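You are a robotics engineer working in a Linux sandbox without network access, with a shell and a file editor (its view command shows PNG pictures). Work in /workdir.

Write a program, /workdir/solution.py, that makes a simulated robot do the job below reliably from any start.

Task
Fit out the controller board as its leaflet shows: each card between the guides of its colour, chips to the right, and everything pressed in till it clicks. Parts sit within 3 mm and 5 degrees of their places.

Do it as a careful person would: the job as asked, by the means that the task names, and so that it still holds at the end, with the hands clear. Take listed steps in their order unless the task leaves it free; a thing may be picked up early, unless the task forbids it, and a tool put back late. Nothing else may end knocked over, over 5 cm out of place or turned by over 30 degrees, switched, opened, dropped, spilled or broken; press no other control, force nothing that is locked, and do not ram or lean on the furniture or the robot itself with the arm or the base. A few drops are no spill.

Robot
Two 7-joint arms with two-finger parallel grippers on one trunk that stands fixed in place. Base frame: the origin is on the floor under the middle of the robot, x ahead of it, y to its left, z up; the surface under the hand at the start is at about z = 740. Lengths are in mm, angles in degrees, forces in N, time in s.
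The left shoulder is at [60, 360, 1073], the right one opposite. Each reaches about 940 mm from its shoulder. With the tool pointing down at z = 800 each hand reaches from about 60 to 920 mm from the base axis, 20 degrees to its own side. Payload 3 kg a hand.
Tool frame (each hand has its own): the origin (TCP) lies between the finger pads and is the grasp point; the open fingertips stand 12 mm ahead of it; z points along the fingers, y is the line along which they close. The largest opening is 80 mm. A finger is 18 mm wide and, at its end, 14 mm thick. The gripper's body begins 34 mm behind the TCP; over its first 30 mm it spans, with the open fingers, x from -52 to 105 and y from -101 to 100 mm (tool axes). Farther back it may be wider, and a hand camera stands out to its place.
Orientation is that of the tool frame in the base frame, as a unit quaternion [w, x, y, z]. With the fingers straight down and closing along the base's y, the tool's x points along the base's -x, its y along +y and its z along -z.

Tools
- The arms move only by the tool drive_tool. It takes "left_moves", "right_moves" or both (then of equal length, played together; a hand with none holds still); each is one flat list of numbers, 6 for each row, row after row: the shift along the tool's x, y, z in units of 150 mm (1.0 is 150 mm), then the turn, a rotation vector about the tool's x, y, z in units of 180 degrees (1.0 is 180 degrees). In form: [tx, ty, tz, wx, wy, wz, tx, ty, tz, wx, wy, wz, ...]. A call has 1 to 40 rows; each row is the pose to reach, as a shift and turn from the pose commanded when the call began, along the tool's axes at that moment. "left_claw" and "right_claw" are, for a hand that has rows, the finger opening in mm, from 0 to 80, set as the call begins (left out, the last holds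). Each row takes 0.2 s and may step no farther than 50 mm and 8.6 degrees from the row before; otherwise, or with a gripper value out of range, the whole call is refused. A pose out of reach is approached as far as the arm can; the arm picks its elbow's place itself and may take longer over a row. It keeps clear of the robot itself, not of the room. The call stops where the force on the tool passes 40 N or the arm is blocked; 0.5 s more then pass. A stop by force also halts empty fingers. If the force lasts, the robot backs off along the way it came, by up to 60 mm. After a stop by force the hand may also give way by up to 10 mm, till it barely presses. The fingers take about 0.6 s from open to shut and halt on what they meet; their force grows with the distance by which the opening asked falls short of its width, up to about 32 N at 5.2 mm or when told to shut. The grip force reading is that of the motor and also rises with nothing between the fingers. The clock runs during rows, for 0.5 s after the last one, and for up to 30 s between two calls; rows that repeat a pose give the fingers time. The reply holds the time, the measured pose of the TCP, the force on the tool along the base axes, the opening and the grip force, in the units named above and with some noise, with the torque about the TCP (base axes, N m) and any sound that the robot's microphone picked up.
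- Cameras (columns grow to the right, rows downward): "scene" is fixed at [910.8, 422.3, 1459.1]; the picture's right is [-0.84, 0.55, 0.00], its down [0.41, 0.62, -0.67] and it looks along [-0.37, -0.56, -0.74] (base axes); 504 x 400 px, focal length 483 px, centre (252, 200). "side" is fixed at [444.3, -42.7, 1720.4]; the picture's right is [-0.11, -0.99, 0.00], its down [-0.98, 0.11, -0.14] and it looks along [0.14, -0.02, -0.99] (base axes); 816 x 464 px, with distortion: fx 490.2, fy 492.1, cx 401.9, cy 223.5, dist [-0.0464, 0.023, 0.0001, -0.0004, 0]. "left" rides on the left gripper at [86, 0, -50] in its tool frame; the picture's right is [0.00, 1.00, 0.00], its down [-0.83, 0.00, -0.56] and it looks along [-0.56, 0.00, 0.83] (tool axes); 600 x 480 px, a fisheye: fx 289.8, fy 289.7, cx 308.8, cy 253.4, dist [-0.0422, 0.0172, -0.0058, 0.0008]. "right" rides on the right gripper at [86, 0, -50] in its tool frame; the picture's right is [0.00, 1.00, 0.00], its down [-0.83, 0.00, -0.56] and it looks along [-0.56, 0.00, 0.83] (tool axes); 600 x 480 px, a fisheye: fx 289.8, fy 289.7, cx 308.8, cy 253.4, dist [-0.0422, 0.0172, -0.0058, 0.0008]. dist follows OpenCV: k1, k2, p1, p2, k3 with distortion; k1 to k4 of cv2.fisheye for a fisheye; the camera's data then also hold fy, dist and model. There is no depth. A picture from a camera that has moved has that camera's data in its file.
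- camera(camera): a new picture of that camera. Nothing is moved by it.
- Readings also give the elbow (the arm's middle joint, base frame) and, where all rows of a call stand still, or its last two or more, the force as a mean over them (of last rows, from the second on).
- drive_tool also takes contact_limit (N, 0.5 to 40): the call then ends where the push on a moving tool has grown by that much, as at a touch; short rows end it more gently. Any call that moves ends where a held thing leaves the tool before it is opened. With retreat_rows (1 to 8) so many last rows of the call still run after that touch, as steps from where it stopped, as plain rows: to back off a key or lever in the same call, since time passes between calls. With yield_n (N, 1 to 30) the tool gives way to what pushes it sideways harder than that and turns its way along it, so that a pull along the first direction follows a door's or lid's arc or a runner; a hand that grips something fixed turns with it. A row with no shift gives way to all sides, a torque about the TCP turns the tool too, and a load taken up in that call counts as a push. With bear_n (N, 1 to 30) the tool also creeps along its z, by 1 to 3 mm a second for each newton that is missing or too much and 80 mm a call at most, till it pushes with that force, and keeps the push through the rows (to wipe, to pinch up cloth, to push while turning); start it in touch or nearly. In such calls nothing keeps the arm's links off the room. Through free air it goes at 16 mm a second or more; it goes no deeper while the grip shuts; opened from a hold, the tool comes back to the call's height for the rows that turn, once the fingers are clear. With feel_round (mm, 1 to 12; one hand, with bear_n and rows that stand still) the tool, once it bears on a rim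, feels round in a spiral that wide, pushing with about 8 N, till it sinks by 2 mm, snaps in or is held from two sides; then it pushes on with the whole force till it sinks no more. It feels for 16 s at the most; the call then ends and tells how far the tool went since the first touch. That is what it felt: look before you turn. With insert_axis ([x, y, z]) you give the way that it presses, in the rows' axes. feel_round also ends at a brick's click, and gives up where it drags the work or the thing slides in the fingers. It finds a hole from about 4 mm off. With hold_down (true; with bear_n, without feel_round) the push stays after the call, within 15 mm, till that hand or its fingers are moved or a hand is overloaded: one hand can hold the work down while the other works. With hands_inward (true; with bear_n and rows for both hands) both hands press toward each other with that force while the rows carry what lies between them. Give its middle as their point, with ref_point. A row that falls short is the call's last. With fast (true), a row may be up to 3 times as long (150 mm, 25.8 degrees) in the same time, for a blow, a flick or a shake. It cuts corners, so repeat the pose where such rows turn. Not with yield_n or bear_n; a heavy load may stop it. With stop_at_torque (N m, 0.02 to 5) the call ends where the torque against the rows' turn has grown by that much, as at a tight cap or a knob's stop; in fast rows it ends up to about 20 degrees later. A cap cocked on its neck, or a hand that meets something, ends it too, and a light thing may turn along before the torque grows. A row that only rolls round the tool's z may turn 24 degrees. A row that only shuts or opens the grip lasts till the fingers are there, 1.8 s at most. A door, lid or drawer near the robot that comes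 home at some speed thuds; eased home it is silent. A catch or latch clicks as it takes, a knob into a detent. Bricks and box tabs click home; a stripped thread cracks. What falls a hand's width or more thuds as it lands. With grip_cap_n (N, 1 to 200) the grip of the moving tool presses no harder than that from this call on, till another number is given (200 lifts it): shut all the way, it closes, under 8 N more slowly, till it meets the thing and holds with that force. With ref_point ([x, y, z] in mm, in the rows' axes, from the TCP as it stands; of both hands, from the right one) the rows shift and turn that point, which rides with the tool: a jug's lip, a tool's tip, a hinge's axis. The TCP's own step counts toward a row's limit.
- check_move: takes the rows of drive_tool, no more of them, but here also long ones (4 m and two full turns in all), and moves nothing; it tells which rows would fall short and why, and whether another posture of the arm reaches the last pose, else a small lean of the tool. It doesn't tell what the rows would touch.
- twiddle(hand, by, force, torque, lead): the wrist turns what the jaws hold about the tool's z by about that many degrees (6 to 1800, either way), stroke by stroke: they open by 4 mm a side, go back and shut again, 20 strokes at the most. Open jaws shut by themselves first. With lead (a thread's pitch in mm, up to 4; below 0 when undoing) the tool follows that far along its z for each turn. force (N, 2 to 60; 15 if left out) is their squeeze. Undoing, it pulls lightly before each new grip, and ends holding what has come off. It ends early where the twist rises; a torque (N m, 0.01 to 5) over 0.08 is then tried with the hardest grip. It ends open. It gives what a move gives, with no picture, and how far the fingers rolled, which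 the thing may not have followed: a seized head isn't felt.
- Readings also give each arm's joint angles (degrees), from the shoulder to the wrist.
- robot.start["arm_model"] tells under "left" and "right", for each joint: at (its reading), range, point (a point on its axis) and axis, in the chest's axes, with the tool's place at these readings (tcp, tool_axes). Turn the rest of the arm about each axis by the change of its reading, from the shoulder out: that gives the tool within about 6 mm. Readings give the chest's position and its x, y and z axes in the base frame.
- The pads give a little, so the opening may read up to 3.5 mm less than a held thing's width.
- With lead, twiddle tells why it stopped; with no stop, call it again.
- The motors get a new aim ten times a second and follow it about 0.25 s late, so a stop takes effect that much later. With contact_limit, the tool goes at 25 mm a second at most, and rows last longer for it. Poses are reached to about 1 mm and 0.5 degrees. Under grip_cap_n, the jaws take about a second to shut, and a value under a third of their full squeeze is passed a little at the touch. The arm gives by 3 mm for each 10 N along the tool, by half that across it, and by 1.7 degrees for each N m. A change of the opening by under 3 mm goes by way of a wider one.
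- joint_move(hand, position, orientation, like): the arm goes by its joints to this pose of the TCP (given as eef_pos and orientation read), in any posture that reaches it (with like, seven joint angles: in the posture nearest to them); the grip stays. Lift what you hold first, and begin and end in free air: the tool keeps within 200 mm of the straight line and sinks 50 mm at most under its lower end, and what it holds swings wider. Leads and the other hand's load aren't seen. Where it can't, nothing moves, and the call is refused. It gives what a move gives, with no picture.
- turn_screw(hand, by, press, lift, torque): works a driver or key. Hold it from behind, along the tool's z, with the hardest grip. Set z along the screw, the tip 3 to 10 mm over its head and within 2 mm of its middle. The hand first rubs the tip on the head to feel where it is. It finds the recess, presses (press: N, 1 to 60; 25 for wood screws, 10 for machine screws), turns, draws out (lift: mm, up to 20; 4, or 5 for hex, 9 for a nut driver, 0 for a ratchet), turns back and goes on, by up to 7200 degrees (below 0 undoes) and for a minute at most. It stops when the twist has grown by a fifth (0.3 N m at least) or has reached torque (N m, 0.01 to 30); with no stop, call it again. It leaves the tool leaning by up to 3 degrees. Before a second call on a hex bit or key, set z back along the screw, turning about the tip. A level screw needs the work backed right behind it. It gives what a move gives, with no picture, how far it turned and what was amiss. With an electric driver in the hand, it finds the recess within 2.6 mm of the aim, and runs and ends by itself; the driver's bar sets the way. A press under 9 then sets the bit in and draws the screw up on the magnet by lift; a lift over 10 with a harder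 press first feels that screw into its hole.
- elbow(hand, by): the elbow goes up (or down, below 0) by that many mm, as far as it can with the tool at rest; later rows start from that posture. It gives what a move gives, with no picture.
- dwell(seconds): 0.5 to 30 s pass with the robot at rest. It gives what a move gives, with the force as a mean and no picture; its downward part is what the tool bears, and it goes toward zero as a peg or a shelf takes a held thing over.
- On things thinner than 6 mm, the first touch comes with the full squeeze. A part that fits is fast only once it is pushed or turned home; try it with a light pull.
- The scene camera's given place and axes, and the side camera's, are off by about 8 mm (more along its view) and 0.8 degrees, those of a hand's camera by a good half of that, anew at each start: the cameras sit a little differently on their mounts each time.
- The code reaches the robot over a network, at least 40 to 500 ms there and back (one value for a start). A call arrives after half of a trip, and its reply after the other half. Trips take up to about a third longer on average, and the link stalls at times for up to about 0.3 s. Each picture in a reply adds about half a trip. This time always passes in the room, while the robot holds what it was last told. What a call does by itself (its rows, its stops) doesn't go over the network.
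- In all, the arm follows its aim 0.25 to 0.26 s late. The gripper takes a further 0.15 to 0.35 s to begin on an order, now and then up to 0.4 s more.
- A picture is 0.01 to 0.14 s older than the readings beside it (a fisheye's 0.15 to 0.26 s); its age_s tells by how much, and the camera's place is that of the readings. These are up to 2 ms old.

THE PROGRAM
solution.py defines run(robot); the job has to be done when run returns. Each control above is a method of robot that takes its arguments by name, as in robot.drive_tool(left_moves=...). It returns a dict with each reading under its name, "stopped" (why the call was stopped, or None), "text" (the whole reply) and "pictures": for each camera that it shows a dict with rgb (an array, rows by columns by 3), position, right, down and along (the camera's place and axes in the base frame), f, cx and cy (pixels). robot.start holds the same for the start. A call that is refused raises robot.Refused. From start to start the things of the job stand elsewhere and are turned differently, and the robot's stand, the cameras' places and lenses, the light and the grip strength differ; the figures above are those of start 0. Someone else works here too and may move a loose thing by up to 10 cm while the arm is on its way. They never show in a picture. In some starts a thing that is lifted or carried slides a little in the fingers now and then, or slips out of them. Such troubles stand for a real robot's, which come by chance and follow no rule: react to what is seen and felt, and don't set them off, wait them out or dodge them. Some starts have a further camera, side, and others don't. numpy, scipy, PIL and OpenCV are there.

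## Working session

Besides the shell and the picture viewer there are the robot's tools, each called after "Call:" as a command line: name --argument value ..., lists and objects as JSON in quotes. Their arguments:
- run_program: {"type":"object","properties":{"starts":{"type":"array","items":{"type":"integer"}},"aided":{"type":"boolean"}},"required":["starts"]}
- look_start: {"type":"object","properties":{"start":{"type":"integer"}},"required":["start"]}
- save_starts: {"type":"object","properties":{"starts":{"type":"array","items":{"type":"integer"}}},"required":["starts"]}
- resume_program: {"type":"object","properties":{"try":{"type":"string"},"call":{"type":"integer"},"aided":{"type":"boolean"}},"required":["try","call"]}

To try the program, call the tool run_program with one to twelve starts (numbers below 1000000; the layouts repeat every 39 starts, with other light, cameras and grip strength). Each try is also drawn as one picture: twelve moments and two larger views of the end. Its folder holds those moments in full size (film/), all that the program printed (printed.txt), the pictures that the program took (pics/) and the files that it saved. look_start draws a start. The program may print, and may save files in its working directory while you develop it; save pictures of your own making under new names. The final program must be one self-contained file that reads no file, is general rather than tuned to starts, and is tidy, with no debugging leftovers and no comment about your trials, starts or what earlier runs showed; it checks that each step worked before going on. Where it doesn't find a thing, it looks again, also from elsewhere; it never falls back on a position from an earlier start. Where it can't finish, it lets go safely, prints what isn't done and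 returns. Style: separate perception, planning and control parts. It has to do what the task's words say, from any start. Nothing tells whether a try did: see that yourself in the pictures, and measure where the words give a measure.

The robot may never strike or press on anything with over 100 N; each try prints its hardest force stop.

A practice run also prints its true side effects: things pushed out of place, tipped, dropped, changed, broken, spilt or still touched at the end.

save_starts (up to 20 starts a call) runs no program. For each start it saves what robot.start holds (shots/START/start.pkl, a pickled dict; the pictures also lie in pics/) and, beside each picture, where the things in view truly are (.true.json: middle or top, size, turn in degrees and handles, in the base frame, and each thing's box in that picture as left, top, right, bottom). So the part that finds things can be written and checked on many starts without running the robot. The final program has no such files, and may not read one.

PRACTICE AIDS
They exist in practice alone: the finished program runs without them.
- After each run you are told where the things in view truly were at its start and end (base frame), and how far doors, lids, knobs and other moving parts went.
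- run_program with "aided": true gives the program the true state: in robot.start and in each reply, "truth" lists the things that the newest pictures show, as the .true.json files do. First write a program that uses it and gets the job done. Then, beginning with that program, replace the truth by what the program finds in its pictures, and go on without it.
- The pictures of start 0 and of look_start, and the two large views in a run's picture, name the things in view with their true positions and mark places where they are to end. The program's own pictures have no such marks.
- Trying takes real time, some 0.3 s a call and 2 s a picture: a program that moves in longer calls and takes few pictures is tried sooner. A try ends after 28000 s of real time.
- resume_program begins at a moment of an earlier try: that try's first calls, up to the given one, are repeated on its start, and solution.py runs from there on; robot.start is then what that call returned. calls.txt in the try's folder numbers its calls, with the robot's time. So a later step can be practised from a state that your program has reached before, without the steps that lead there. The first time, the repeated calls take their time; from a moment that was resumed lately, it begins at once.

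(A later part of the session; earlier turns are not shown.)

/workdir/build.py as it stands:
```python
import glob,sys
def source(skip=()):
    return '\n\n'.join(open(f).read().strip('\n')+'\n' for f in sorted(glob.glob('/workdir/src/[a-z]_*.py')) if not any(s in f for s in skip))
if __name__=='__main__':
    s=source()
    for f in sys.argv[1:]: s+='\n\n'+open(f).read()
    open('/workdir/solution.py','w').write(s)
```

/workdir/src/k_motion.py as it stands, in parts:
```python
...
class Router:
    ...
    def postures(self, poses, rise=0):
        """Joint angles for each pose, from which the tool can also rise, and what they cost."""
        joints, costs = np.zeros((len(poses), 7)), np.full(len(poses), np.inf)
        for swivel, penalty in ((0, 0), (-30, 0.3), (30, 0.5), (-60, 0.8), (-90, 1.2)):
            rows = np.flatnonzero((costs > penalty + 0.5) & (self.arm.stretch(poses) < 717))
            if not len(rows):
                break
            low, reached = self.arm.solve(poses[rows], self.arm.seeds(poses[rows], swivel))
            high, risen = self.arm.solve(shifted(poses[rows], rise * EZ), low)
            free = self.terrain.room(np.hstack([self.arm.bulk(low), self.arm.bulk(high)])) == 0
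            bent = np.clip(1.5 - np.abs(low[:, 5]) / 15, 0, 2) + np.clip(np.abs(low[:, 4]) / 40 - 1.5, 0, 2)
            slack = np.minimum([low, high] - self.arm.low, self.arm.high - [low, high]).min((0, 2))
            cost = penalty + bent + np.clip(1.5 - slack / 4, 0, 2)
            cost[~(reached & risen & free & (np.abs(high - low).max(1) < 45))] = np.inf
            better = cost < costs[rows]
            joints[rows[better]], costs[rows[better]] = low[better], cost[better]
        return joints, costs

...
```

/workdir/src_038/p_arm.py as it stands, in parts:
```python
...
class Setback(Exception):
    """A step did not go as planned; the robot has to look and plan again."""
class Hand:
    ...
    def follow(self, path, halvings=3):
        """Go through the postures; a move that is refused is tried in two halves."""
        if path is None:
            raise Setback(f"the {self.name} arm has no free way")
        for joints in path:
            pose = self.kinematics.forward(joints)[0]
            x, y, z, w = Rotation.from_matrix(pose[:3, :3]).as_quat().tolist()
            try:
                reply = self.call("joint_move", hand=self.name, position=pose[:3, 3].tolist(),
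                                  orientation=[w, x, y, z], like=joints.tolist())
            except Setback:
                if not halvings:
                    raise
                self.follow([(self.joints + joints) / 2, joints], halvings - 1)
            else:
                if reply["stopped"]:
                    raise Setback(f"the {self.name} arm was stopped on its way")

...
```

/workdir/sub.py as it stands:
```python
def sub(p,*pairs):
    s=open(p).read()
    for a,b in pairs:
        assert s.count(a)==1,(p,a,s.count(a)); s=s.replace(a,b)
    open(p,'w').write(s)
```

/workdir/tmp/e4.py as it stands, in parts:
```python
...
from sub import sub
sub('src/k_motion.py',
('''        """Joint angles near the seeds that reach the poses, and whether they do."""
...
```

```bash
cd /workdir && cat par.sh; cat N13; (time ./par.sh t_plan.py $(cat N13)) > tmp/plan_before.txt 2>&1; python - <<'E'
from sub import sub
sub('src/k_motion.py',
('''            cost[~(reached & risen & free & (np.abs(high - low).max(1) < 45))] = np.inf
''','''            contorted = (np.abs(low[:, 0]) > 110) | (np.abs(high - low).max(1) > 45)
            cost[contorted | ~(reached & risen & free)] = np.inf
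'''))
E
(time ./par.sh t_plan.py $(cat N13)) > tmp/plan_after.txt 2>&1; diff <(sort tmp/plan_before.txt) <(sort tmp/plan_after.txt) | cut -c1-260 | head -40
```

```text
#!/bin/bash
# par.sh script args... : split args over two processes
export OMP_NUM_THREADS=1 OPENBLAS_NUM_THREADS=1; s=$1; shift; a=("$@"); h=$(( (${#a[@]}+1)/2 ))
python $s "${a[@]:0:$h}" > tmp/o1 2>&1 & python $s "${a[@]:$h}" > tmp/o2 2>&1; wait; cat tmp/o1 tmp/o2
432 433 434 436 437 440 441 444 450 451 455 456
8,23c8,23
<   white: l13+9/3>home0+14 z0 c6.8 [0s] | red: l13+9/3>home0+6 z-2 c7.7 [0s] | yellow: l13+9/3>home0+6 z0 c7.9 [0s] | green: l13+14/3>home0+6 z-2 c5.9 [0s] | blue: r13+14/3>home0+6 z-2 c5.9 [0s] | relay: r28+14/10>home10+14 z-2 c5.0 [1s] | relay: r28+14/5>hom
<   white: l13+9/3>home0+14 z0 c6.8 [0s] | red: l13+9/3>home0+6 z-2 c7.7 [0s] | yellow: l13+9/3>home0+6 z0 c7.9 [1s] | green: l13+14/3>home0+6 z-2 c5.9 [0s] | blue: r13+14/3>home0+6 z-2 c5.9 [0s] | relay: r28+14/0>home0+14 z3 c6.5 [2s] | relay: r28+14/5>home5+
<   white: l13+9/3>home0+14 z0 c6.8 [0s] | red: l13+9/3>home0+6 z-2 c7.7 [0s] | yellow: r13+9/3>home0+6 z0 c7.9 [0s] | green: r13+14/3>home0+6 z-2 c5.9 [0s] | blue: r13+14/3>home0+6 z-2 c5.9 [0s] | relay: r28+14/10>home10+14 z-7 c4.7 [8s] | relay: l21+14/5>tab
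<   white: l13+9/3>home0+14 z0 c6.8 [0s] | red: l13+9/6>home5+6 z0 c7.9 [0s] | yellow: l13+9/10>home10+6 z3 c8.3 [0s] | green: r13+14/10>home10+6 z0 c6.2 [0s] | blue: r13+14/6>home5+6 z0 c6.1 [1s] | relay: r28+14/10>home10+14 z-2 c5.7 [9s] | relay: r44+9/5>tab
<   white: l13+9/3>home0+14 z0 c6.8 [0s] | red: r13+9/3>home0+6 z-2 c7.7 [0s] | yellow: r13+9/3>home0+6 z0 c7.9 [0s] | green: r13+14/3>home0+6 z-2 c5.9 [0s] | blue: r13+14/3>home0+6 z-2 c5.9 [0s] | relay: r28+14/5>home5+14 z-7 c5.2 [1s] | relay: r28+14/5>home5
<   white: l13+9/3>home0+14 z0 c6.8 [1s] | red: l13+9/3>home0+6 z-2 c7.7 [2s] | yellow: l13+9/3>home0+6 z0 c7.9 [1s] | green: l13+14/3>home0+6 z-2 c5.9 [1s] | blue: r13+14/3>home0+6 z-2 c5.9 [1s] | relay: r28+14/0>home0+14 z0 c5.4 [1s] | relay: r28+14/10>home1
<   white: l13+9/3>home0+14 z0 c6.8 [2s] | red: l13+9/3>home0+6 z-2 c7.7 [2s] | yellow: l13+9/3>home0+6 z0 c7.9 [2s] | green: l13+14/3>home0+6 z-2 c5.9 [2s] | blue: r13+14/3>home0+6 z-2 c5.9 [2s] | relay: r28+14/10>home10+14 z-4 c4.7 [9s] | relay: r44+14/20>ta
< 432 [721.  -9.] [] 13.4
< 433 [719. -10.] [] 10.1
< 434 [720. -60.] [] 8.3
< 436 [720. -10.] [] 8.2
< 437 [769. -60.] [] 8.1
< 441 [720. -10.] [] 12.6
< 444 [770. -59.] [] 8.1
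< 450 [ 720. -110.] [] 8.1
< 451 [820.  -9.] [5, 6] 7.5
---
>   white: l13+9/3>home0+14 z0 c6.8 [0s] | red: l13+9/3>home0+6 z-2 c7.7 [0s] | yellow: l13+9/3>home0+6 z0 c7.9 [0s] | green: l13+14/3>home0+6 z-2 c5.9 [0s] | blue: r13+14/3>home0+6 z-2 c5.9 [0s] | relay: r28+14/0>home0+14 z3 c6.5 [1s] | relay: r28+14/5>home5+
>   white: l13+9/3>home0+14 z0 c6.8 [0s] | red: l13+9/3>home0+6 z-2 c7.7 [0s] | yellow: l13+9/3>home0+6 z0 c7.9 [0s] | green: l13+14/3>home0+6 z-2 c5.9 [0s] | blue: r13+14/3>home0+6 z-2 c5.9 [0s] | relay: r28+14/10>home10+14 z-2 c5.0 [1s] | relay: r28+14/5>hom
>   white: l13+9/3>home0+14 z0 c6.8 [0s] | red: l13+9/3>home0+6 z-2 c7.7 [0s] | yellow: r13+9/3>home0+6 z0 c7.9 [0s] | green: r13+14/3>home0+6 z-2 c5.9 [0s] | blue: r13+14/3>home0+6 z-2 c5.9 [0s] | relay: r28+14/10>home10+14 z-7 c4.7 [7s] | relay: l21+14/5>tab
>   white: l13+9/3>home0+14 z0 c6.8 [0s] | red: l13+9/6>home5+6 z0 c7.9 [0s] | yellow: l13+9/10>home10+6 z3 c8.3 [0s] | green: r13+14/10>home10+6 z0 c6.2 [0s] | blue: r13+14/6>home5+6 z0 c6.1 [0s] | relay: r28+14/10>home10+14 z-2 c5.7 [8s] | relay: r44+9/5>tab
>   white: l13+9/3>home0+14 z0 c6.8 [0s] | red: r13+9/3>home0+6 z-2 c7.7 [0s] | yellow: r13+9/3>home0+6 z0 c7.9 [0s] | green: r13+14/3>home0+6 z-2 c5.9 [0s] | blue: r13+14/3>home0+6 z-2 c5.9 [0s] | relay: r28+14/5>home5+14 z-7 c5.2 [1s] | relay: r28+14/5>home5
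>   white: l13+9/3>home0+14 z0 c6.8 [2s] | red: l13+9/3>home0+6 z-2 c7.7 [2s] | yellow: l13+9/3>home0+6 z0 c7.9 [2s] | green: l13+14/3>home0+6 z-2 c5.9 [2s] | blue: r13+14/3>home0+6 z-2 c5.9 [2s] | relay: r28+14/0>home0+14 z0 c5.4 [1s] | relay: r28+14/10>home1
>   white: l13+9/3>home0+14 z0 c6.8 [2s] | red: l13+9/3>home0+6 z-2 c7.7 [2s] | yellow: l13+9/3>home0+6 z0 c7.9 [2s] | green: l13+14/3>home0+6 z-2 c5.9 [2s] | blue: r13+14/3>home0+6 z-2 c5.9 [2s] | relay: r28+14/10>home10+14 z-4 c4.7 [8s] | relay: r44+14/20>ta
> 432 [721.  -9.] [] 13.9
> 433 [719. -10.] [] 8.2
> 434 [720. -60.] [] 7.9
> 436 [720. -10.] [] 7.4
> 437 [769. -60.] [] 7.6
> 441 [720. -10.] [] 13.3
> 444 [770. -59.] [] 7.7
> 450 [ 720. -110.] [] 7.4
> 451 [820.  -9.] [5, 6] 6.7
28,30c28,30
< real	3m40.370s
< sys	0m1.246s
< user	6m19.372s
---
> real	3m26.529s
```

```bash
cd /workdir; f(){ grep -vE "^(real|user|sys|$)" $1 | sed -E 's/ ?\[[0-9]+s\]//g; s/\] [0-9]+\.[0-9]$/]/' | tr '|' '\n'; }; diff <(f tmp/plan_before.txt) <(f tmp/plan_after.txt) && echo "plans identical"; grep -n contorted src/k_motion.py; grep -c turn_round src/*.py | grep -v ":0"
```

```text
plans identical
199:            contorted = (np.abs(low[:, 0]) > 110) | (np.abs(high - low).max(1) > 45)
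200:            cost[contorted | ~(reached & risen & free)] = np.inf
src/g_scene.py:2
src/q_job.py:1
```

```bash
cd /workdir && python - <<'E'
from sub import sub
sub('src/p_arm.py',('''raise Setback(f"the {self.name} arm was stopped on its way")''','''raise Setback(f"the {self.name} arm did not get there ({reply['stopped']})")'''))
E
grep -B5 -A2 "#550 the fingers" runs/043_start676/log.txt | cut -c1-170; grep -B6 -A2 "#445 the fingers" runs/043_start683/log.txt | cut -c1-170;  grep -B5 -A2 "#298 the fingers" runs/041_start668/log.txt | cut -c1-170; grep -m1 -o "joint.*the held thing.*" runs/043_start676/log.txt; python res.py 043_start676 41 tmp/x1.py
```

```text
    #542 887s r drive [765.4,-152.5,799.6] F[-0.2,-0.3,2.9] w0.0 
PICK #544 fuse [661.4,-120.,744.5] right w29 open35 tilt0 cost31.1
    #545 893s r drive [765.6,-152.2,863.9] F[0.2,0.1,0.2] w34.8 
    v72 track fuse [0.1,-0.6,-0.] [-0.,-0.,0.] g0.86
    #550 900s r grope4 [655.3,-128.7,755.2] F[0.2,0.3,0.9] w34.8 the force on the tool changed by as much as was as
!! #550 the fingers met something beside the fuse
SEEK v73-76 [('fuse', '[661.4,-120.5,744.5] up0.00')] lost []
PICK #564 fuse [661.4,-120.5,744.5] left w29 open38 tilt0 cost31.7
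PICK #435 fuse [586.3,-345.5,744.5] right w29 open43 tilt30 cost20.1
    #436 762s r drive [759.7,-153.1,862.4] F[0.5,-0.2,0.2] w43.3 
    v61 track fuse [0.4,-0.5,-0.] [-0.,-0.4,0.] g0.90
    #443 775s r grope4 [582.7,-350.5,755.8] F[0.6,0.4,0.] w43.3 
    #444 777s r drive [582.8,-350.6,755.5] F[0.7,-0.9,-0.2] w0.0 
    #445 778s r drive [582.8,-350.6,755.5] F[-0.7,-0.4,0.] w43.2 
!! #445 the fingers did not close on the fuse as expected
SEEK v62-65 [('fuse', '[599.4,-278.4,744.5] up0.00')] lost []
PICK #460 fuse [599.4,-278.4,744.5] right w29 open43 tilt30 cost20.2
    #288 429s r drive [760.5,-203.1,789.] F[-0.6,0.3,-1.] w44.2 
PICK #290 fuse [499.7,-187.3,744.5] right w29 open43 tilt30 cost19.5
    #291 438s r drive [760.7,-203.4,863.1] F[-0.3,0.4,0.] w43.5 
    v39 track fuse [-0.,-0.4,-0.] [-0.,0.1,0.] g0.90
    #298 450s r grope4 [500.6,-193.7,759.1] F[-0.6,0.4,0.] w43.5 the force on the tool changed by as much as was as
!! #298 the fingers met something beside the fuse
SEEK v40-43 [('fuse', '[448.2,-182.,744.5] up-0.00')] lost []
PICK #314 fuse [448.2,-182.,744.5] right w29 open43 tilt30 cost19.5
joint [722.6,-111.8,890.5] F[0.6,-1.4,-1.1] w0.0 heard: thud the held thing left the tool; the commanded pose i
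call 280 280 456.5 s camera
```

Call:
resume_program --try "043_start676" --call 280 --aided true

```text
start 676: the program ran to its end; ended at 547 s after 50 calls; force stops 0; side effects: none; picture: runs/045_start676/film.png
truly, at the start (base frame, mm): white circuit card middle [625.0, 13.0, 787.0], turned -90.0 degrees; red circuit card middle [625.0, -60.0, 787.0], turned -90.0 degrees; yellow circuit card middle [625.0, 84.0, 787.0], turned -90.0 degrees; green circuit card middle [625.0, -24.0, 787.0], turned -90.0 degrees; blue circuit card middle [625.0, 48.0, 787.0], turned -90.0 degrees; relay middle [476.0, -233.0, 762.0], turned 56.0 degrees; blade fuse middle [837.0, -355.0, 744.0], turned 61.0 degrees; relay middle [511.0, -89.0, 762.0], turned -152.0 degrees; blade fuse middle [664.0, -117.0, 744.0], turned -127.0 degrees; green loop plug middle [532.0, -176.0, 759.0], turned -152.0 degrees; orange loop plug middle [595.0, -352.0, 759.0], turned -172.0 degrees; capacitor middle [729.0, -404.0, 763.0], turned -72.0 degrees; memory cell middle [547.0, -437.0, 757.0], turned -32.0 degrees; parts block middle [625.0, -218.0, 747.0], turned -90.0 degrees; card stand middle [625.0, 15.0, 753.0], turned -90.0 degrees
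truly, at the end (base frame, mm): white circuit card middle [788.0, 35.0, 797.0], turned -90.0 degrees; red circuit card middle [788.0, -3.0, 797.0], turned -90.0 degrees; yellow circuit card middle [788.0, -39.0, 797.0], turned -90.0 degrees; green circuit card middle [788.0, -75.0, 797.0], turned -90.0 degrees; blue circuit card middle [788.0, -111.0, 797.0], turned -90.0 degrees; relay middle [813.0, -158.0, 777.0], turned 90.0 degrees; blade fuse middle [837.0, -355.0, 744.0], turned 61.0 degrees; relay middle [813.0, -204.0, 777.0], turned 90.0 degrees; blade fuse middle [664.0, -117.0, 744.0], turned -127.0 degrees; green loop plug middle [532.0, -176.0, 759.0], turned -152.0 degrees; orange loop plug middle [595.0, -352.0, 759.0], turned -172.0 degrees; capacitor middle [729.0, -404.0, 763.0], turned -72.0 degrees; memory cell middle [745.0, -253.0, 770.0], turned -108.0 degrees; parts block middle [625.0, -218.0, 747.0], turned -90.0 degrees; controller leaflet middle [989.0, -151.0, 873.0], turned -87.0 degrees; card stand middle [625.0, 15.0, 753.0], turned -90.0 degrees
Trying again, as the memory cell lies the other way round.
Not done: capacitor, fuse, fuse, orange plug, green plug.
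cpu 26 sim 547 calls 47
```

```bash
cd /workdir && grep -vE "^    #" runs/045_start676/log.txt | cut -c1-170 | head -30
```

```text
PICK #0 memory cell [543.9,-407.3,748.3] right w17 open31 tilt30 cost7.6
    v0 track memory cell [0.5,-0.,-0.] [-0.,-0.6,-0.] g0.46
!! #4 the memory cell lies the other way round
PICK #4 memory cell [544.4,-407.3,748.3] right w17 open31 tilt10 cost12.1
    v1 track memory cell [-0.2,0.3,-0.] [0.,-0.1,0.] g0.74
  PLACE #16 table tool[453.8,86.4,756.2] tilt10 rel31
    v2 TRUE [0.8,0.,0.2] tilt 90 vs 90
PICK #25 memory cell [450.2,90.,748.3] right w17 open31 tilt30 cost7.0
    v3 track memory cell [0.1,0.1,-0.] [0.,-0.5,0.] g0.43
  PLACE #35 home tool[748.1,-261.9,780.6] tilt60 rel31
    v4 TRUE [0.3,-0.3,0.5] tilt 1 vs 0
    v4 inhand [0.4,-0.,0.6]
    v5 TRUE [0.1,-0.5,-1.1] tilt 1 vs 0
    v5 inhand [-0.,-0.,0.]
```

```bash
cd /workdir && python build.py log.py
```

```text
(no output)
```

Call:
run_program --starts '[684,686,687,688,689,690,693,695,696,698,699,701]' --aided true

```text
start 684: the program ran to its end; ended at 868 s after 606 calls; force stops 0; side effects: none; picture: runs/046_start684/film.png
truly, at the start (base frame, mm): white circuit card middle [554.0, 36.0, 787.0], turned -90.0 degrees; red circuit card middle [554.0, -37.0, 787.0], turned -90.0 degrees; yellow circuit card middle [553.0, 107.0, 787.0], turned -90.0 degrees; green circuit card middle [554.0, -1.0, 787.0], turned -90.0 degrees; blue circuit card middle [554.0, 71.0, 787.0], turned -90.0 degrees; relay middle [632.0, -346.0, 762.0], turned 169.0 degrees; blade fuse middle [567.0, -106.0, 744.0], turned -158.0 degrees; relay middle [746.0, -383.0, 762.0], turned -123.0 degrees; blade fuse middle [616.0, -98.0, 745.0], turned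 23.0 degrees; green loop plug middle [883.0, -398.0, 759.0], turned 9.0 degrees; orange loop plug middle [534.0, -341.0, 759.0], turned 167.0 degrees; capacitor middle [707.0, -483.0, 763.0], turned -170.0 degrees; memory cell middle [474.0, -150.0, 757.0], turned 115.0 degrees; card stand middle [554.0, 38.0, 753.0], turned -90.0 degrees; parts block middle [575.0, -218.0, 747.0], turned -90.0 degrees; stop button middle [665.0, 420.0, 752.0], turned -90.0 degrees
truly, at the end (base frame, mm): white circuit card middle [738.0, 35.0, 797.0], turned -90.0 degrees; red circuit card middle [738.0, -3.0, 797.0], turned -90.0 degrees; yellow circuit card middle [738.0, -39.0, 797.0], turned -90.0 degrees; green circuit card middle [738.0, -75.0, 797.0], turned -90.0 degrees; blue circuit card middle [738.0, -111.0, 797.0], turned -90.0 degrees; relay middle [763.0, -205.0, 777.0], turned 90.0 degrees; blade fuse middle [714.0, -205.0, 771.0], turned -90.0 degrees; relay middle [763.0, -158.0, 777.0], turned -90.0 degrees; blade fuse middle [715.0, -158.0, 770.0], turned -90.0 degrees; green loop plug middle [665.0, -149.0, 774.0], turned 90.0 degrees; orange loop plug middle [665.0, -208.0, 775.0], turned -91.0 degrees; capacitor middle [760.0, -253.0, 776.0], turned 13.0 degrees; memory cell middle [695.0, -253.0, 770.0], turned -19.0 degrees; force sensor middle [585.0, 425.0, 752.0], turned -90.0 degrees; parts block middle [575.0, -220.0, 747.0], turned -90.0 degrees; stop button middle [665.0, 420.0, 752.0], turned -90.0 degrees
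Trying again, as the green card is caught on something.
Trying again, as the right arm did not get there (stopped (right hand): the held thing left the tool; the commanded pose is now the measured one).
Trying again, as the green plug has left the fingers.
Trying again, as the right arm did not get there (stopped (right hand): the held thing left the tool; the commanded pose is now the measured one).
All parts have clicked home.
cpu 128 sim 868 calls 606

start 686: the program ran to its end; ended at 626 s after 413 calls; force stops 0; side effects: none; picture: runs/046_start686/film.png
truly, at the start (base frame, mm): white circuit card middle [567.0, 124.0, 787.0], turned -91.0 degrees; red circuit card middle [566.0, 51.0, 787.0], turned -91.0 degrees; yellow circuit card middle [568.0, 195.0, 787.0], turned -91.0 degrees; green circuit card middle [567.0, 87.0, 787.0], turned -91.0 degrees; blue circuit card middle [568.0, 159.0, 787.0], turned -91.0 degrees; relay middle [441.0, 46.0, 762.0], turned 36.0 degrees; blade fuse middle [690.0, -351.0, 744.0], turned -61.0 degrees; relay middle [415.0, -47.0, 762.0], turned 139.0 degrees; blade fuse middle [398.0, -162.0, 744.0], turned -69.0 degrees; green loop plug middle [467.0, -52.0, 759.0], turned 124.0 degrees; orange loop plug middle [502.0, 5.0, 759.0], turned -6.0 degrees; capacitor middle [650.0, -273.0, 763.0], turned -174.0 degrees; memory cell middle [866.0, -229.0, 757.0], turned -56.0 degrees; card stand middle [567.0, 126.0, 753.0], turned -91.0 degrees; parts block middle [575.0, -118.0, 747.0], turned -90.0 degrees
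truly, at the end (base frame, mm): white circuit card middle [738.0, 135.0, 797.0], turned -90.0 degrees; red circuit card middle [738.0, 97.0, 797.0], turned -90.0 degrees; yellow circuit card middle [738.0, 61.0, 797.0], turned -90.0 degrees; green circuit card middle [738.0, 25.0, 797.0], turned -90.0 degrees; blue circuit card middle [738.0, -11.0, 797.0], turned -90.0 degrees; relay middle [763.0, -58.0, 777.0], turned -90.0 degrees; blade fuse middle [714.0, -58.0, 770.0], turned -90.0 degrees; relay middle [763.0, -105.0, 777.0], turned -90.0 degrees; blade fuse middle [714.0, -105.0, 770.0], turned 90.0 degrees; green loop plug middle [665.0, -50.0, 774.0], turned 90.0 degrees; orange loop plug middle [665.0, -108.0, 774.0], turned -91.0 degrees; capacitor middle [760.0, -153.0, 776.0], turned 70.0 degrees; memory cell middle [695.0, -153.0, 770.0], turned -108.0 degrees; force sensor middle [585.0, 525.0, 752.0], turned -90.0 degrees; stop button middle [665.0, 520.0, 752.0], turned -90.0 degrees; parts block middle [575.0, -118.0, 747.0], turned -90.0 degrees
All parts have clicked home.
cpu 106 sim 626 calls 413

start 687: the program ran to its end; ended at 702 s after 491 calls; force stops 0; side effects: none; picture: runs/046_start687/film.png
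truly, at the start (base frame, mm): white circuit card middle [524.0, -16.0, 787.0], turned -76.0 degrees; red circuit card middle [541.0, -87.0, 787.0], turned -76.0 degrees; yellow circuit card middle [507.0, 53.0, 787.0], turned -76.0 degrees; green circuit card middle [533.0, -52.0, 787.0], turned -76.0 degrees; blue circuit card middle [516.0, 18.0, 787.0], turned -76.0 degrees; relay middle [705.0, -364.0, 762.0], turned 35.0 degrees; blade fuse middle [482.0, -215.0, 744.0], turned -6.0 degrees; relay middle [507.0, -425.0, 762.0], turned 135.0 degrees; blade fuse middle [652.0, -333.0, 744.0], turned 13.0 degrees; green loop plug middle [755.0, -339.0, 759.0], turned -23.0 degrees; orange loop plug middle [867.0, -350.0, 759.0], turned -113.0 degrees; capacitor middle [801.0, -459.0, 763.0], turned 111.0 degrees; memory cell middle [477.0, -314.0, 757.0], turned 97.0 degrees; card stand middle [523.0, -14.0, 753.0], turned -76.0 degrees; parts block middle [575.0, -218.0, 747.0], turned -90.0 degrees; controller leaflet middle [932.0, -99.0, 873.0], turned -92.0 degrees
truly, at the end (base frame, mm): white circuit card middle [738.0, 35.0, 797.0], turned -90.0 degrees; red circuit card middle [738.0, -3.0, 797.0], turned -90.0 degrees; yellow circuit card middle [738.0, -39.0, 797.0], turned -90.0 degrees; green circuit card middle [738.0, -75.0, 797.0], turned -90.0 degrees; blue circuit card middle [738.0, -111.0, 797.0], turned -90.0 degrees; relay middle [763.0, -158.0, 777.0], turned -90.0 degrees; blade fuse middle [714.0, -158.0, 770.0], turned -90.0 degrees; relay middle [763.0, -205.0, 777.0], turned -90.0 degrees; blade fuse middle [714.0, -205.0, 770.0], turned -90.0 degrees; green loop plug middle [665.0, -149.0, 774.0], turned -89.0 degrees; orange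 loop plug middle [665.0, -208.0, 775.0], turned -90.0 degrees; capacitor middle [760.0, -253.0, 776.0], turned 27.0 degrees; memory cell middle [695.0, -253.0, 770.0], turned -38.0 degrees; force sensor middle [585.0, 425.0, 752.0], turned -90.0 degrees; parts block middle [576.0, -219.0, 747.0], turned -90.0 degrees; stop button middle [665.0, 420.0, 752.0], turned -90.0 degrees
All parts have clicked home.
cpu 111 sim 702 calls 491

start 688: the program ran to its end; ended at 705 s after 438 calls; force stops 0; side effects: none; picture: runs/046_start688/film.png
truly, at the start (base frame, mm): white circuit card middle [555.0, 152.0, 787.0], turned -93.0 degrees; red circuit card middle [551.0, 79.0, 787.0], turned -93.0 degrees; yellow circuit card middle [559.0, 223.0, 787.0], turned -93.0 degrees; green circuit card middle [553.0, 115.0, 787.0], turned -93.0 degrees; blue circuit card middle [557.0, 187.0, 787.0], turned -93.0 degrees; relay middle [572.0, 16.0, 762.0], turned -41.0 degrees; blade fuse middle [445.0, -35.0, 744.0], turned -68.0 degrees; relay middle [447.0, -129.0, 762.0], turned -176.0 degrees; blade fuse middle [743.0, -267.0, 744.0], turned 27.0 degrees; green loop plug middle [738.0, -372.0, 759.0], turned -29.0 degrees; orange loop plug middle [690.0, -378.0, 759.0], turned 105.0 degrees; capacitor middle [872.0, -284.0, 763.0], turned 64.0 degrees; memory cell middle [514.0, -171.0, 757.0], turned 105.0 degrees; card stand middle [555.0, 154.0, 753.0], turned -93.0 degrees; parts block middle [575.0, -118.0, 747.0], turned -90.0 degrees
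truly, at the end (base frame, mm): white circuit card middle [738.0, 135.0, 797.0], turned -90.0 degrees; red circuit card middle [738.0, 97.0, 797.0], turned -90.0 degrees; yellow circuit card middle [738.0, 61.0, 797.0], turned -90.0 degrees; green circuit card middle [738.0, 25.0, 797.0], turned -90.0 degrees; blue circuit card middle [738.0, -11.0, 797.0], turned -90.0 degrees; relay middle [763.0, -58.0, 777.0], turned -90.0 degrees; blade fuse middle [714.0, -58.0, 770.0], turned -90.0 degrees; relay middle [763.0, -105.0, 777.0], turned -90.0 degrees; blade fuse middle [714.0, -105.0, 770.0], turned 90.0 degrees; green loop plug middle [665.0, -50.0, 774.0], turned -90.0 degrees; orange loop plug middle [665.0, -108.0, 775.0], turned -90.0 degrees; capacitor middle [760.0, -152.0, 777.0], turned 125.0 degrees; memory cell middle [695.0, -153.0, 770.0], turned 31.0 degrees; force sensor middle [585.0, 525.0, 752.0], turned -90.0 degrees; stop button middle [665.0, 520.0, 752.0], turned -90.0 degrees; parts block middle [575.0, -119.0, 747.0], turned -90.0 degrees
All parts have clicked home.
cpu 104 sim 705 calls 438

start 689: the program ran to its end; ended at 656 s after 456 calls; force stops 0; side effects: none; picture: runs/046_start689/film.png
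truly, at the start (base frame, mm): white circuit card middle [544.0, 146.0, 787.0], turned -112.0 degrees; red circuit card middle [517.0, 78.0, 787.0], turned -112.0 degrees; yellow circuit card middle [571.0, 211.0, 787.0], turned -112.0 degrees; green circuit card middle [530.0, 111.0, 787.0], turned -112.0 degrees; blue circuit card middle [557.0, 178.0, 787.0], turned -112.0 degrees; relay middle [712.0, -263.0, 762.0], turned 54.0 degrees; blade fuse middle [680.0, -200.0, 747.0], turned 90.0 degrees; relay middle [755.0, -333.0, 762.0], turned -148.0 degrees; blade fuse middle [522.0, -319.0, 744.0], turned 98.0 degrees; green loop plug middle [514.0, -230.0, 759.0], turned 133.0 degrees; orange loop plug middle [480.0, -124.0, 759.0], turned 138.0 degrees; capacitor middle [767.0, -269.0, 763.0], turned -43.0 degrees; memory cell middle [626.0, -120.0, 757.0], turned 76.0 degrees; card stand middle [545.0, 148.0, 753.0], turned -112.0 degrees; parts block middle [575.0, -118.0, 747.0], turned -90.0 degrees; controller leaflet middle [936.0, -7.0, 873.0], turned -92.0 degrees
truly, at the end (base frame, mm): white circuit card middle [738.0, 135.0, 797.0], turned -90.0 degrees; red circuit card middle [738.0, 97.0, 797.0], turned -90.0 degrees; yellow circuit card middle [738.0, 61.0, 797.0], turned -90.0 degrees; green circuit card middle [738.0, 25.0, 797.0], turned -90.0 degrees; blue circuit card middle [738.0, -11.0, 797.0], turned -90.0 degrees; relay middle [763.0, -105.0, 777.0], turned 90.0 degrees; blade fuse middle [714.0, -105.0, 770.0], turned -90.0 degrees; relay middle [763.0, -58.0, 777.0], turned 90.0 degrees; blade fuse middle [714.0, -58.0, 770.0], turned -90.0 degrees; green loop plug middle [665.0, -50.0, 774.0], turned 90.0 degrees; orange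 loop plug middle [665.0, -108.0, 774.0], turned 90.0 degrees; capacitor middle [760.0, -153.0, 776.0], turned -148.0 degrees; memory cell middle [695.0, -153.0, 770.0], turned -148.0 degrees; force sensor middle [585.0, 525.0, 752.0], turned -90.0 degrees; stop button middle [665.0, 520.0, 752.0], turned -90.0 degrees; parts block middle [575.0, -117.0, 747.0], turned -90.0 degrees
All parts have clicked home.
cpu 109 sim 656 calls 456

start 690: the program ran to its end; ended at 698 s after 472 calls; force stops 0; side effects: none; picture: runs/046_start690/film.png
truly, at the start (base frame, mm): white circuit card middle [605.0, 89.0, 787.0], turned -90.0 degrees; red circuit card middle [605.0, 16.0, 787.0], turned -90.0 degrees; yellow circuit card middle [606.0, 160.0, 787.0], turned -90.0 degrees; green circuit card middle [605.0, 52.0, 787.0], turned -90.0 degrees; blue circuit card middle [606.0, 124.0, 787.0], turned -90.0 degrees; relay middle [578.0, -201.0, 762.0], turned 77.0 degrees; blade fuse middle [704.0, -245.0, 744.0], turned 87.0 degrees; relay middle [699.0, 32.0, 762.0], turned 86.0 degrees; blade fuse middle [843.0, -256.0, 744.0], turned -73.0 degrees; green loop plug middle [772.0, -225.0, 759.0], turned 61.0 degrees; orange loop plug middle [860.0, -318.0, 759.0], turned 153.0 degrees; capacitor middle [938.0, -311.0, 763.0], turned 17.0 degrees; memory cell middle [598.0, -50.0, 757.0], turned -24.0 degrees; card stand middle [605.0, 91.0, 753.0], turned -90.0 degrees; parts block middle [675.0, -119.0, 747.0], turned -90.0 degrees
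truly, at the end (base frame, mm): white circuit card middle [838.0, 134.0, 797.0], turned -90.0 degrees; red circuit card middle [838.0, 97.0, 797.0], turned -90.0 degrees; yellow circuit card middle [838.0, 61.0, 797.0], turned -90.0 degrees; green circuit card middle [838.0, 25.0, 797.0], turned -90.0 degrees; blue circuit card middle [838.0, -11.0, 797.0], turned -90.0 degrees; relay middle [863.0, -58.0, 777.0], turned -90.0 degrees; blade fuse middle [814.0, -58.0, 770.0], turned 90.0 degrees; relay middle [863.0, -105.0, 777.0], turned -90.0 degrees; blade fuse middle [814.0, -105.0, 770.0], turned 90.0 degrees; green loop plug middle [765.0, -50.0, 774.0], turned 90.0 degrees; orange loop plug middle [765.0, -108.0, 774.0], turned 89.0 degrees; capacitor middle [860.0, -153.0, 776.0], turned 48.0 degrees; memory cell middle [795.0, -153.0, 770.0], turned -88.0 degrees; force sensor middle [685.0, 525.0, 752.0], turned -90.0 degrees
All parts have clicked home.
cpu 113 sim 698 calls 472

start 693: the program ran to its end; ended at 1085 s after 634 calls; force stops 0; side effects: none; picture: runs/046_start693/film.png
truly, at the start (base frame, mm): white circuit card middle [620.0, 7.0, 787.0], turned -86.0 degrees; red circuit card middle [625.0, -67.0, 787.0], turned -86.0 degrees; yellow circuit card middle [615.0, 77.0, 787.0], turned -86.0 degrees; green circuit card middle [622.0, -31.0, 787.0], turned -86.0 degrees; blue circuit card middle [617.0, 41.0, 787.0], turned -86.0 degrees; relay middle [613.0, -409.0, 762.0], turned 114.0 degrees; blade fuse middle [491.0, -32.0, 744.0], turned -165.0 degrees; relay middle [820.0, -319.0, 762.0], turned 43.0 degrees; blade fuse middle [671.0, -247.0, 744.0], turned -155.0 degrees; green loop plug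 middle [553.0, -133.0, 759.0], turned -46.0 degrees; orange loop plug middle [497.0, -232.0, 759.0], turned -6.0 degrees; capacitor middle [478.0, -137.0, 763.0], turned 99.0 degrees; memory cell middle [647.0, -115.0, 757.0], turned 84.0 degrees; card stand middle [620.0, 9.0, 753.0], turned -86.0 degrees; parts block middle [625.0, -218.0, 747.0], turned -90.0 degrees; stop button middle [715.0, 420.0, 752.0], turned -90.0 degrees
truly, at the end (base frame, mm): white circuit card middle [788.0, 35.0, 797.0], turned -90.0 degrees; red circuit card middle [788.0, -3.0, 797.0], turned -90.0 degrees; yellow circuit card middle [788.0, -39.0, 797.0], turned -90.0 degrees; green circuit card middle [788.0, -75.0, 797.0], turned -90.0 degrees; blue circuit card middle [788.0, -111.0, 797.0], turned -90.0 degrees; relay middle [813.0, -158.0, 777.0], turned 90.0 degrees; blade fuse middle [764.0, -158.0, 770.0], turned -90.0 degrees; relay middle [813.0, -205.0, 777.0], turned 90.0 degrees; blade fuse middle [764.0, -205.0, 770.0], turned -90.0 degrees; green loop plug middle [715.0, -150.0, 774.0], turned -90.0 degrees; orange loop plug middle [715.0, -208.0, 774.0], turned 91.0 degrees; capacitor middle [810.0, -253.0, 777.0], turned -121.0 degrees; memory cell middle [745.0, -253.0, 770.0], turned 117.0 degrees; force sensor middle [635.0, 425.0, 752.0], turned -90.0 degrees; parts block middle [623.0, -219.0, 747.0], turned -91.0 degrees; stop button middle [715.0, 420.0, 752.0], turned -90.0 degrees
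Trying again, as the white card has left the fingers.
Trying again, as something is no longer where it was.
Trying again, as something is no longer where it was.
Trying again, as something is no longer where it was.
Trying again, as the red card did not go in.
All parts have clicked home.
cpu 125 sim 1085 calls 634

start 695: the program ran to its end; ended at 700 s after 449 calls; force stops 0; side effects: none; picture: runs/046_start695/film.png
truly, at the start (base frame, mm): white circuit card middle [629.0, 79.0, 787.0], turned -92.0 degrees; red circuit card middle [627.0, 6.0, 787.0], turned -92.0 degrees; yellow circuit card middle [631.0, 150.0, 787.0], turned -92.0 degrees; green circuit card middle [628.0, 42.0, 787.0], turned -92.0 degrees; blue circuit card middle [630.0, 114.0, 787.0], turned -92.0 degrees; relay middle [536.0, -110.0, 762.0], turned 13.0 degrees; blade fuse middle [738.0, -359.0, 744.0], turned -176.0 degrees; relay middle [564.0, -57.0, 762.0], turned -84.0 degrees; blade fuse middle [838.0, -353.0, 744.0], turned 87.0 degrees; green loop plug middle [473.0, -256.0, 759.0], turned 18.0 degrees; orange loop plug middle [886.0, -344.0, 759.0], turned 119.0 degrees; capacitor middle [648.0, -344.0, 763.0], turned 51.0 degrees; memory cell middle [579.0, -343.0, 757.0], turned 167.0 degrees; card stand middle [629.0, 81.0, 753.0], turned -92.0 degrees; parts block middle [625.0, -218.0, 747.0], turned -90.0 degrees
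truly, at the end (base frame, mm): white circuit card middle [788.0, 35.0, 797.0], turned -90.0 degrees; red circuit card middle [788.0, -3.0, 797.0], turned -90.0 degrees; yellow circuit card middle [788.0, -39.0, 797.0], turned -90.0 degrees; green circuit card middle [788.0, -75.0, 797.0], turned -90.0 degrees; blue circuit card middle [788.0, -111.0, 797.0], turned -90.0 degrees; relay middle [813.0, -204.0, 777.0], turned -90.0 degrees; blade fuse middle [764.0, -158.0, 770.0], turned -90.0 degrees; relay middle [813.0, -158.0, 777.0], turned -90.0 degrees; blade fuse middle [764.0, -205.0, 770.0], turned -90.0 degrees; green loop plug middle [715.0, -149.0, 775.0], turned -90.0 degrees; orange loop plug middle [715.0, -207.0, 774.0], turned 91.0 degrees; capacitor middle [810.0, -253.0, 776.0], turned -57.0 degrees; memory cell middle [745.0, -253.0, 770.0], turned 62.0 degrees; force sensor middle [635.0, 425.0, 752.0], turned -90.0 degrees; parts block middle [626.0, -218.0, 747.0], turned -90.0 degrees; stop button middle [715.0, 420.0, 752.0], turned -90.0 degrees
All parts have clicked home.
cpu 105 sim 700 calls 449

start 696: the program ran to its end; ended at 587 s after 424 calls; force stops 0; side effects: none; picture: runs/046_start696/film.png
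truly, at the start (base frame, mm): white circuit card middle [574.0, 31.0, 787.0], turned -93.0 degrees; red circuit card middle [570.0, -42.0, 787.0], turned -93.0 degrees; yellow circuit card middle [577.0, 102.0, 787.0], turned -93.0 degrees; green circuit card middle [572.0, -6.0, 787.0], turned -93.0 degrees; blue circuit card middle [575.0, 66.0, 787.0], turned -93.0 degrees; relay middle [707.0, 209.0, 762.0], turned 178.0 degrees; blade fuse middle [499.0, -185.0, 744.0], turned -82.0 degrees; relay middle [466.0, -52.0, 762.0], turned -7.0 degrees; blade fuse middle [630.0, -394.0, 744.0], turned 155.0 degrees; green loop plug middle [568.0, -327.0, 759.0], turned 11.0 degrees; orange loop plug middle [571.0, -376.0, 759.0], turned 159.0 degrees; capacitor middle [753.0, -378.0, 763.0], turned -27.0 degrees; memory cell middle [710.0, -437.0, 757.0], turned -130.0 degrees; card stand middle [574.0, 33.0, 753.0], turned -93.0 degrees; parts block middle [575.0, -169.0, 747.0], turned -90.0 degrees
truly, at the end (base frame, mm): white circuit card middle [738.0, 84.0, 797.0], turned -90.0 degrees; red circuit card middle [738.0, 47.0, 797.0], turned -90.0 degrees; yellow circuit card middle [738.0, 11.0, 797.0], turned -90.0 degrees; green circuit card middle [738.0, -25.0, 797.0], turned -90.0 degrees; blue circuit card middle [738.0, -61.0, 797.0], turned -90.0 degrees; relay middle [763.0, -155.0, 777.0], turned -90.0 degrees; blade fuse middle [714.0, -108.0, 771.0], turned -90.0 degrees; relay middle [763.0, -109.0, 777.0], turned -90.0 degrees; blade fuse middle [714.0, -155.0, 770.0], turned -90.0 degrees; green loop plug middle [665.0, -100.0, 774.0], turned -90.0 degrees; orange loop plug middle [665.0, -158.0, 774.0], turned -90.0 degrees; capacitor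 middle [760.0, -203.0, 776.0], turned -93.0 degrees; memory cell middle [695.0, -203.0, 770.0], turned -98.0 degrees; force sensor middle [585.0, 475.0, 752.0], turned -90.0 degrees; stop button middle [665.0, 470.0, 752.0], turned -90.0 degrees; parts block middle [574.0, -169.0, 747.0], turned -90.0 degrees
All parts have clicked home.
cpu 105 sim 587 calls 424

start 698: the program ran to its end; ended at 698 s after 458 calls; force stops 0; side effects: none; picture: runs/046_start698/film.png
truly, at the start (base frame, mm): white circuit card middle [628.0, 133.0, 787.0], turned -74.0 degrees; red circuit card middle [648.0, 62.0, 787.0], turned -74.0 degrees; yellow circuit card middle [608.0, 201.0, 787.0], turned -74.0 degrees; green circuit card middle [638.0, 97.0, 787.0], turned -74.0 degrees; blue circuit card middle [618.0, 166.0, 787.0], turned -74.0 degrees; relay middle [560.0, -182.0, 762.0], turned 166.0 degrees; blade fuse middle [616.0, -238.0, 744.0], turned 134.0 degrees; relay middle [530.0, -60.0, 762.0], turned -74.0 degrees; blade fuse middle [848.0, -238.0, 744.0], turned -31.0 degrees; green loop plug middle [587.0, -19.0, 759.0], turned -167.0 degrees; orange loop plug middle [848.0, -308.0, 759.0], turned -47.0 degrees; capacitor middle [922.0, -319.0, 763.0], turned -150.0 degrees; memory cell middle [639.0, -342.0, 757.0], turned 142.0 degrees; card stand middle [627.0, 135.0, 753.0], turned -74.0 degrees; parts block middle [675.0, -118.0, 747.0], turned -90.0 degrees
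truly, at the end (base frame, mm): white circuit card middle [838.0, 135.0, 797.0], turned -90.0 degrees; red circuit card middle [838.0, 97.0, 797.0], turned -90.0 degrees; yellow circuit card middle [838.0, 61.0, 797.0], turned -90.0 degrees; green circuit card middle [838.0, 25.0, 797.0], turned -90.0 degrees; blue circuit card middle [838.0, -11.0, 797.0], turned -90.0 degrees; relay middle [864.0, -58.0, 778.0], turned -90.0 degrees; blade fuse middle [814.0, -58.0, 770.0], turned 90.0 degrees; relay middle [863.0, -105.0, 777.0], turned 90.0 degrees; blade fuse middle [814.0, -104.0, 770.0], turned 90.0 degrees; green loop plug middle [765.0, -50.0, 774.0], turned 90.0 degrees; orange loop plug middle [765.0, -107.0, 774.0], turned -90.0 degrees; capacitor middle [860.0, -153.0, 777.0], turned -94.0 degrees; memory cell middle [795.0, -153.0, 770.0], turned 84.0 degrees; force sensor middle [685.0, 525.0, 752.0], turned -90.0 degrees
All parts have clicked home.
cpu 101 sim 698 calls 458

start 699: the program ran to its end; ended at 658 s after 453 calls; force stops 0; side effects: none; picture: runs/046_start699/film.png
truly, at the start (base frame, mm): white circuit card middle [625.0, 113.0, 787.0], turned -90.0 degrees; red circuit card middle [625.0, 40.0, 787.0], turned -90.0 degrees; yellow circuit card middle [625.0, 184.0, 787.0], turned -90.0 degrees; green circuit card middle [625.0, 76.0, 787.0], turned -90.0 degrees; blue circuit card middle [625.0, 148.0, 787.0], turned -90.0 degrees; relay middle [541.0, -19.0, 762.0], turned 40.0 degrees; blade fuse middle [732.0, -258.0, 744.0], turned 166.0 degrees; relay middle [877.0, -240.0, 762.0], turned -11.0 degrees; blade fuse middle [643.0, -288.0, 744.0], turned 79.0 degrees; green loop plug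 middle [799.0, -259.0, 759.0], turned 66.0 degrees; orange loop plug middle [543.0, -249.0, 759.0], turned 35.0 degrees; capacitor middle [538.0, -170.0, 763.0], turned 14.0 degrees; memory cell middle [650.0, -372.0, 757.0], turned -161.0 degrees; card stand middle [625.0, 115.0, 753.0], turned -90.0 degrees; parts block middle [625.0, -118.0, 747.0], turned -90.0 degrees
truly, at the end (base frame, mm): white circuit card middle [788.0, 135.0, 797.0], turned -90.0 degrees; red circuit card middle [788.0, 97.0, 797.0], turned -90.0 degrees; yellow circuit card middle [788.0, 61.0, 797.0], turned -90.0 degrees; green circuit card middle [788.0, 25.0, 797.0], turned -90.0 degrees; blue circuit card middle [788.0, -11.0, 797.0], turned -90.0 degrees; relay middle [813.0, -104.0, 777.0], turned -90.0 degrees; blade fuse middle [764.0, -105.0, 770.0], turned 90.0 degrees; relay middle [813.0, -57.0, 777.0], turned 90.0 degrees; blade fuse middle [764.0, -58.0, 770.0], turned 90.0 degrees; green loop plug middle [715.0, -50.0, 775.0], turned 90.0 degrees; orange loop plug middle [715.0, -107.0, 774.0], turned -90.0 degrees; capacitor middle [810.0, -153.0, 776.0], turned -59.0 degrees; memory cell middle [745.0, -153.0, 770.0], turned 111.0 degrees; force sensor middle [635.0, 525.0, 752.0], turned -90.0 degrees; stop button middle [715.0, 520.0, 752.0], turned -90.0 degrees
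All parts have clicked home.
cpu 117 sim 658 calls 453

start 701: the program ran to its end; ended at 797 s after 507 calls; force stops 0; side effects: none; picture: runs/046_start701/film.png
truly, at the start (base frame, mm): white circuit card middle [635.0, 108.0, 787.0], turned -89.0 degrees; red circuit card middle [636.0, 34.0, 787.0], turned -89.0 degrees; yellow circuit card middle [635.0, 178.0, 787.0], turned -89.0 degrees; green circuit card middle [636.0, 70.0, 787.0], turned -89.0 degrees; blue circuit card middle [635.0, 142.0, 787.0], turned -89.0 degrees; relay middle [561.0, -98.0, 762.0], turned -25.0 degrees; blade fuse middle [866.0, -321.0, 744.0], turned -70.0 degrees; relay middle [653.0, -312.0, 762.0], turned 161.0 degrees; blade fuse middle [593.0, -30.0, 744.0], turned 131.0 degrees; green loop plug middle [825.0, -251.0, 759.0], turned -89.0 degrees; orange loop plug middle [797.0, -334.0, 759.0], turned -163.0 degrees; capacitor middle [587.0, -166.0, 763.0], turned 174.0 degrees; memory cell middle [609.0, -109.0, 757.0], turned -32.0 degrees; card stand middle [635.0, 110.0, 753.0], turned -89.0 degrees; parts block middle [675.0, -118.0, 747.0], turned -90.0 degrees; force sensor middle [685.0, 525.0, 752.0], turned -90.0 degrees
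truly, at the end (base frame, mm): white circuit card middle [838.0, 135.0, 797.0], turned -90.0 degrees; red circuit card middle [838.0, 97.0, 797.0], turned -90.0 degrees; yellow circuit card middle [838.0, 61.0, 797.0], turned -90.0 degrees; green circuit card middle [838.0, 25.0, 797.0], turned -90.0 degrees; blue circuit card middle [838.0, -11.0, 797.0], turned -90.0 degrees; relay middle [864.0, -104.0, 778.0], turned 90.0 degrees; blade fuse middle [814.0, -105.0, 770.0], turned 90.0 degrees; relay middle [863.0, -58.0, 777.0], turned -90.0 degrees; blade fuse middle [814.0, -58.0, 771.0], turned 90.0 degrees; green loop plug middle [765.0, -50.0, 774.0], turned -90.0 degrees; orange loop plug middle [765.0, -108.0, 775.0], turned 90.0 degrees; capacitor middle [860.0, -152.0, 777.0], turned 21.0 degrees; memory cell middle [795.0, -153.0, 770.0], turned -143.0 degrees; force sensor middle [685.0, 525.0, 752.0], turned -90.0 degrees
Trying again, as the fingers did not close on the capacitor as expected.
All parts have clicked home.
cpu 114 sim 797 calls 507
```

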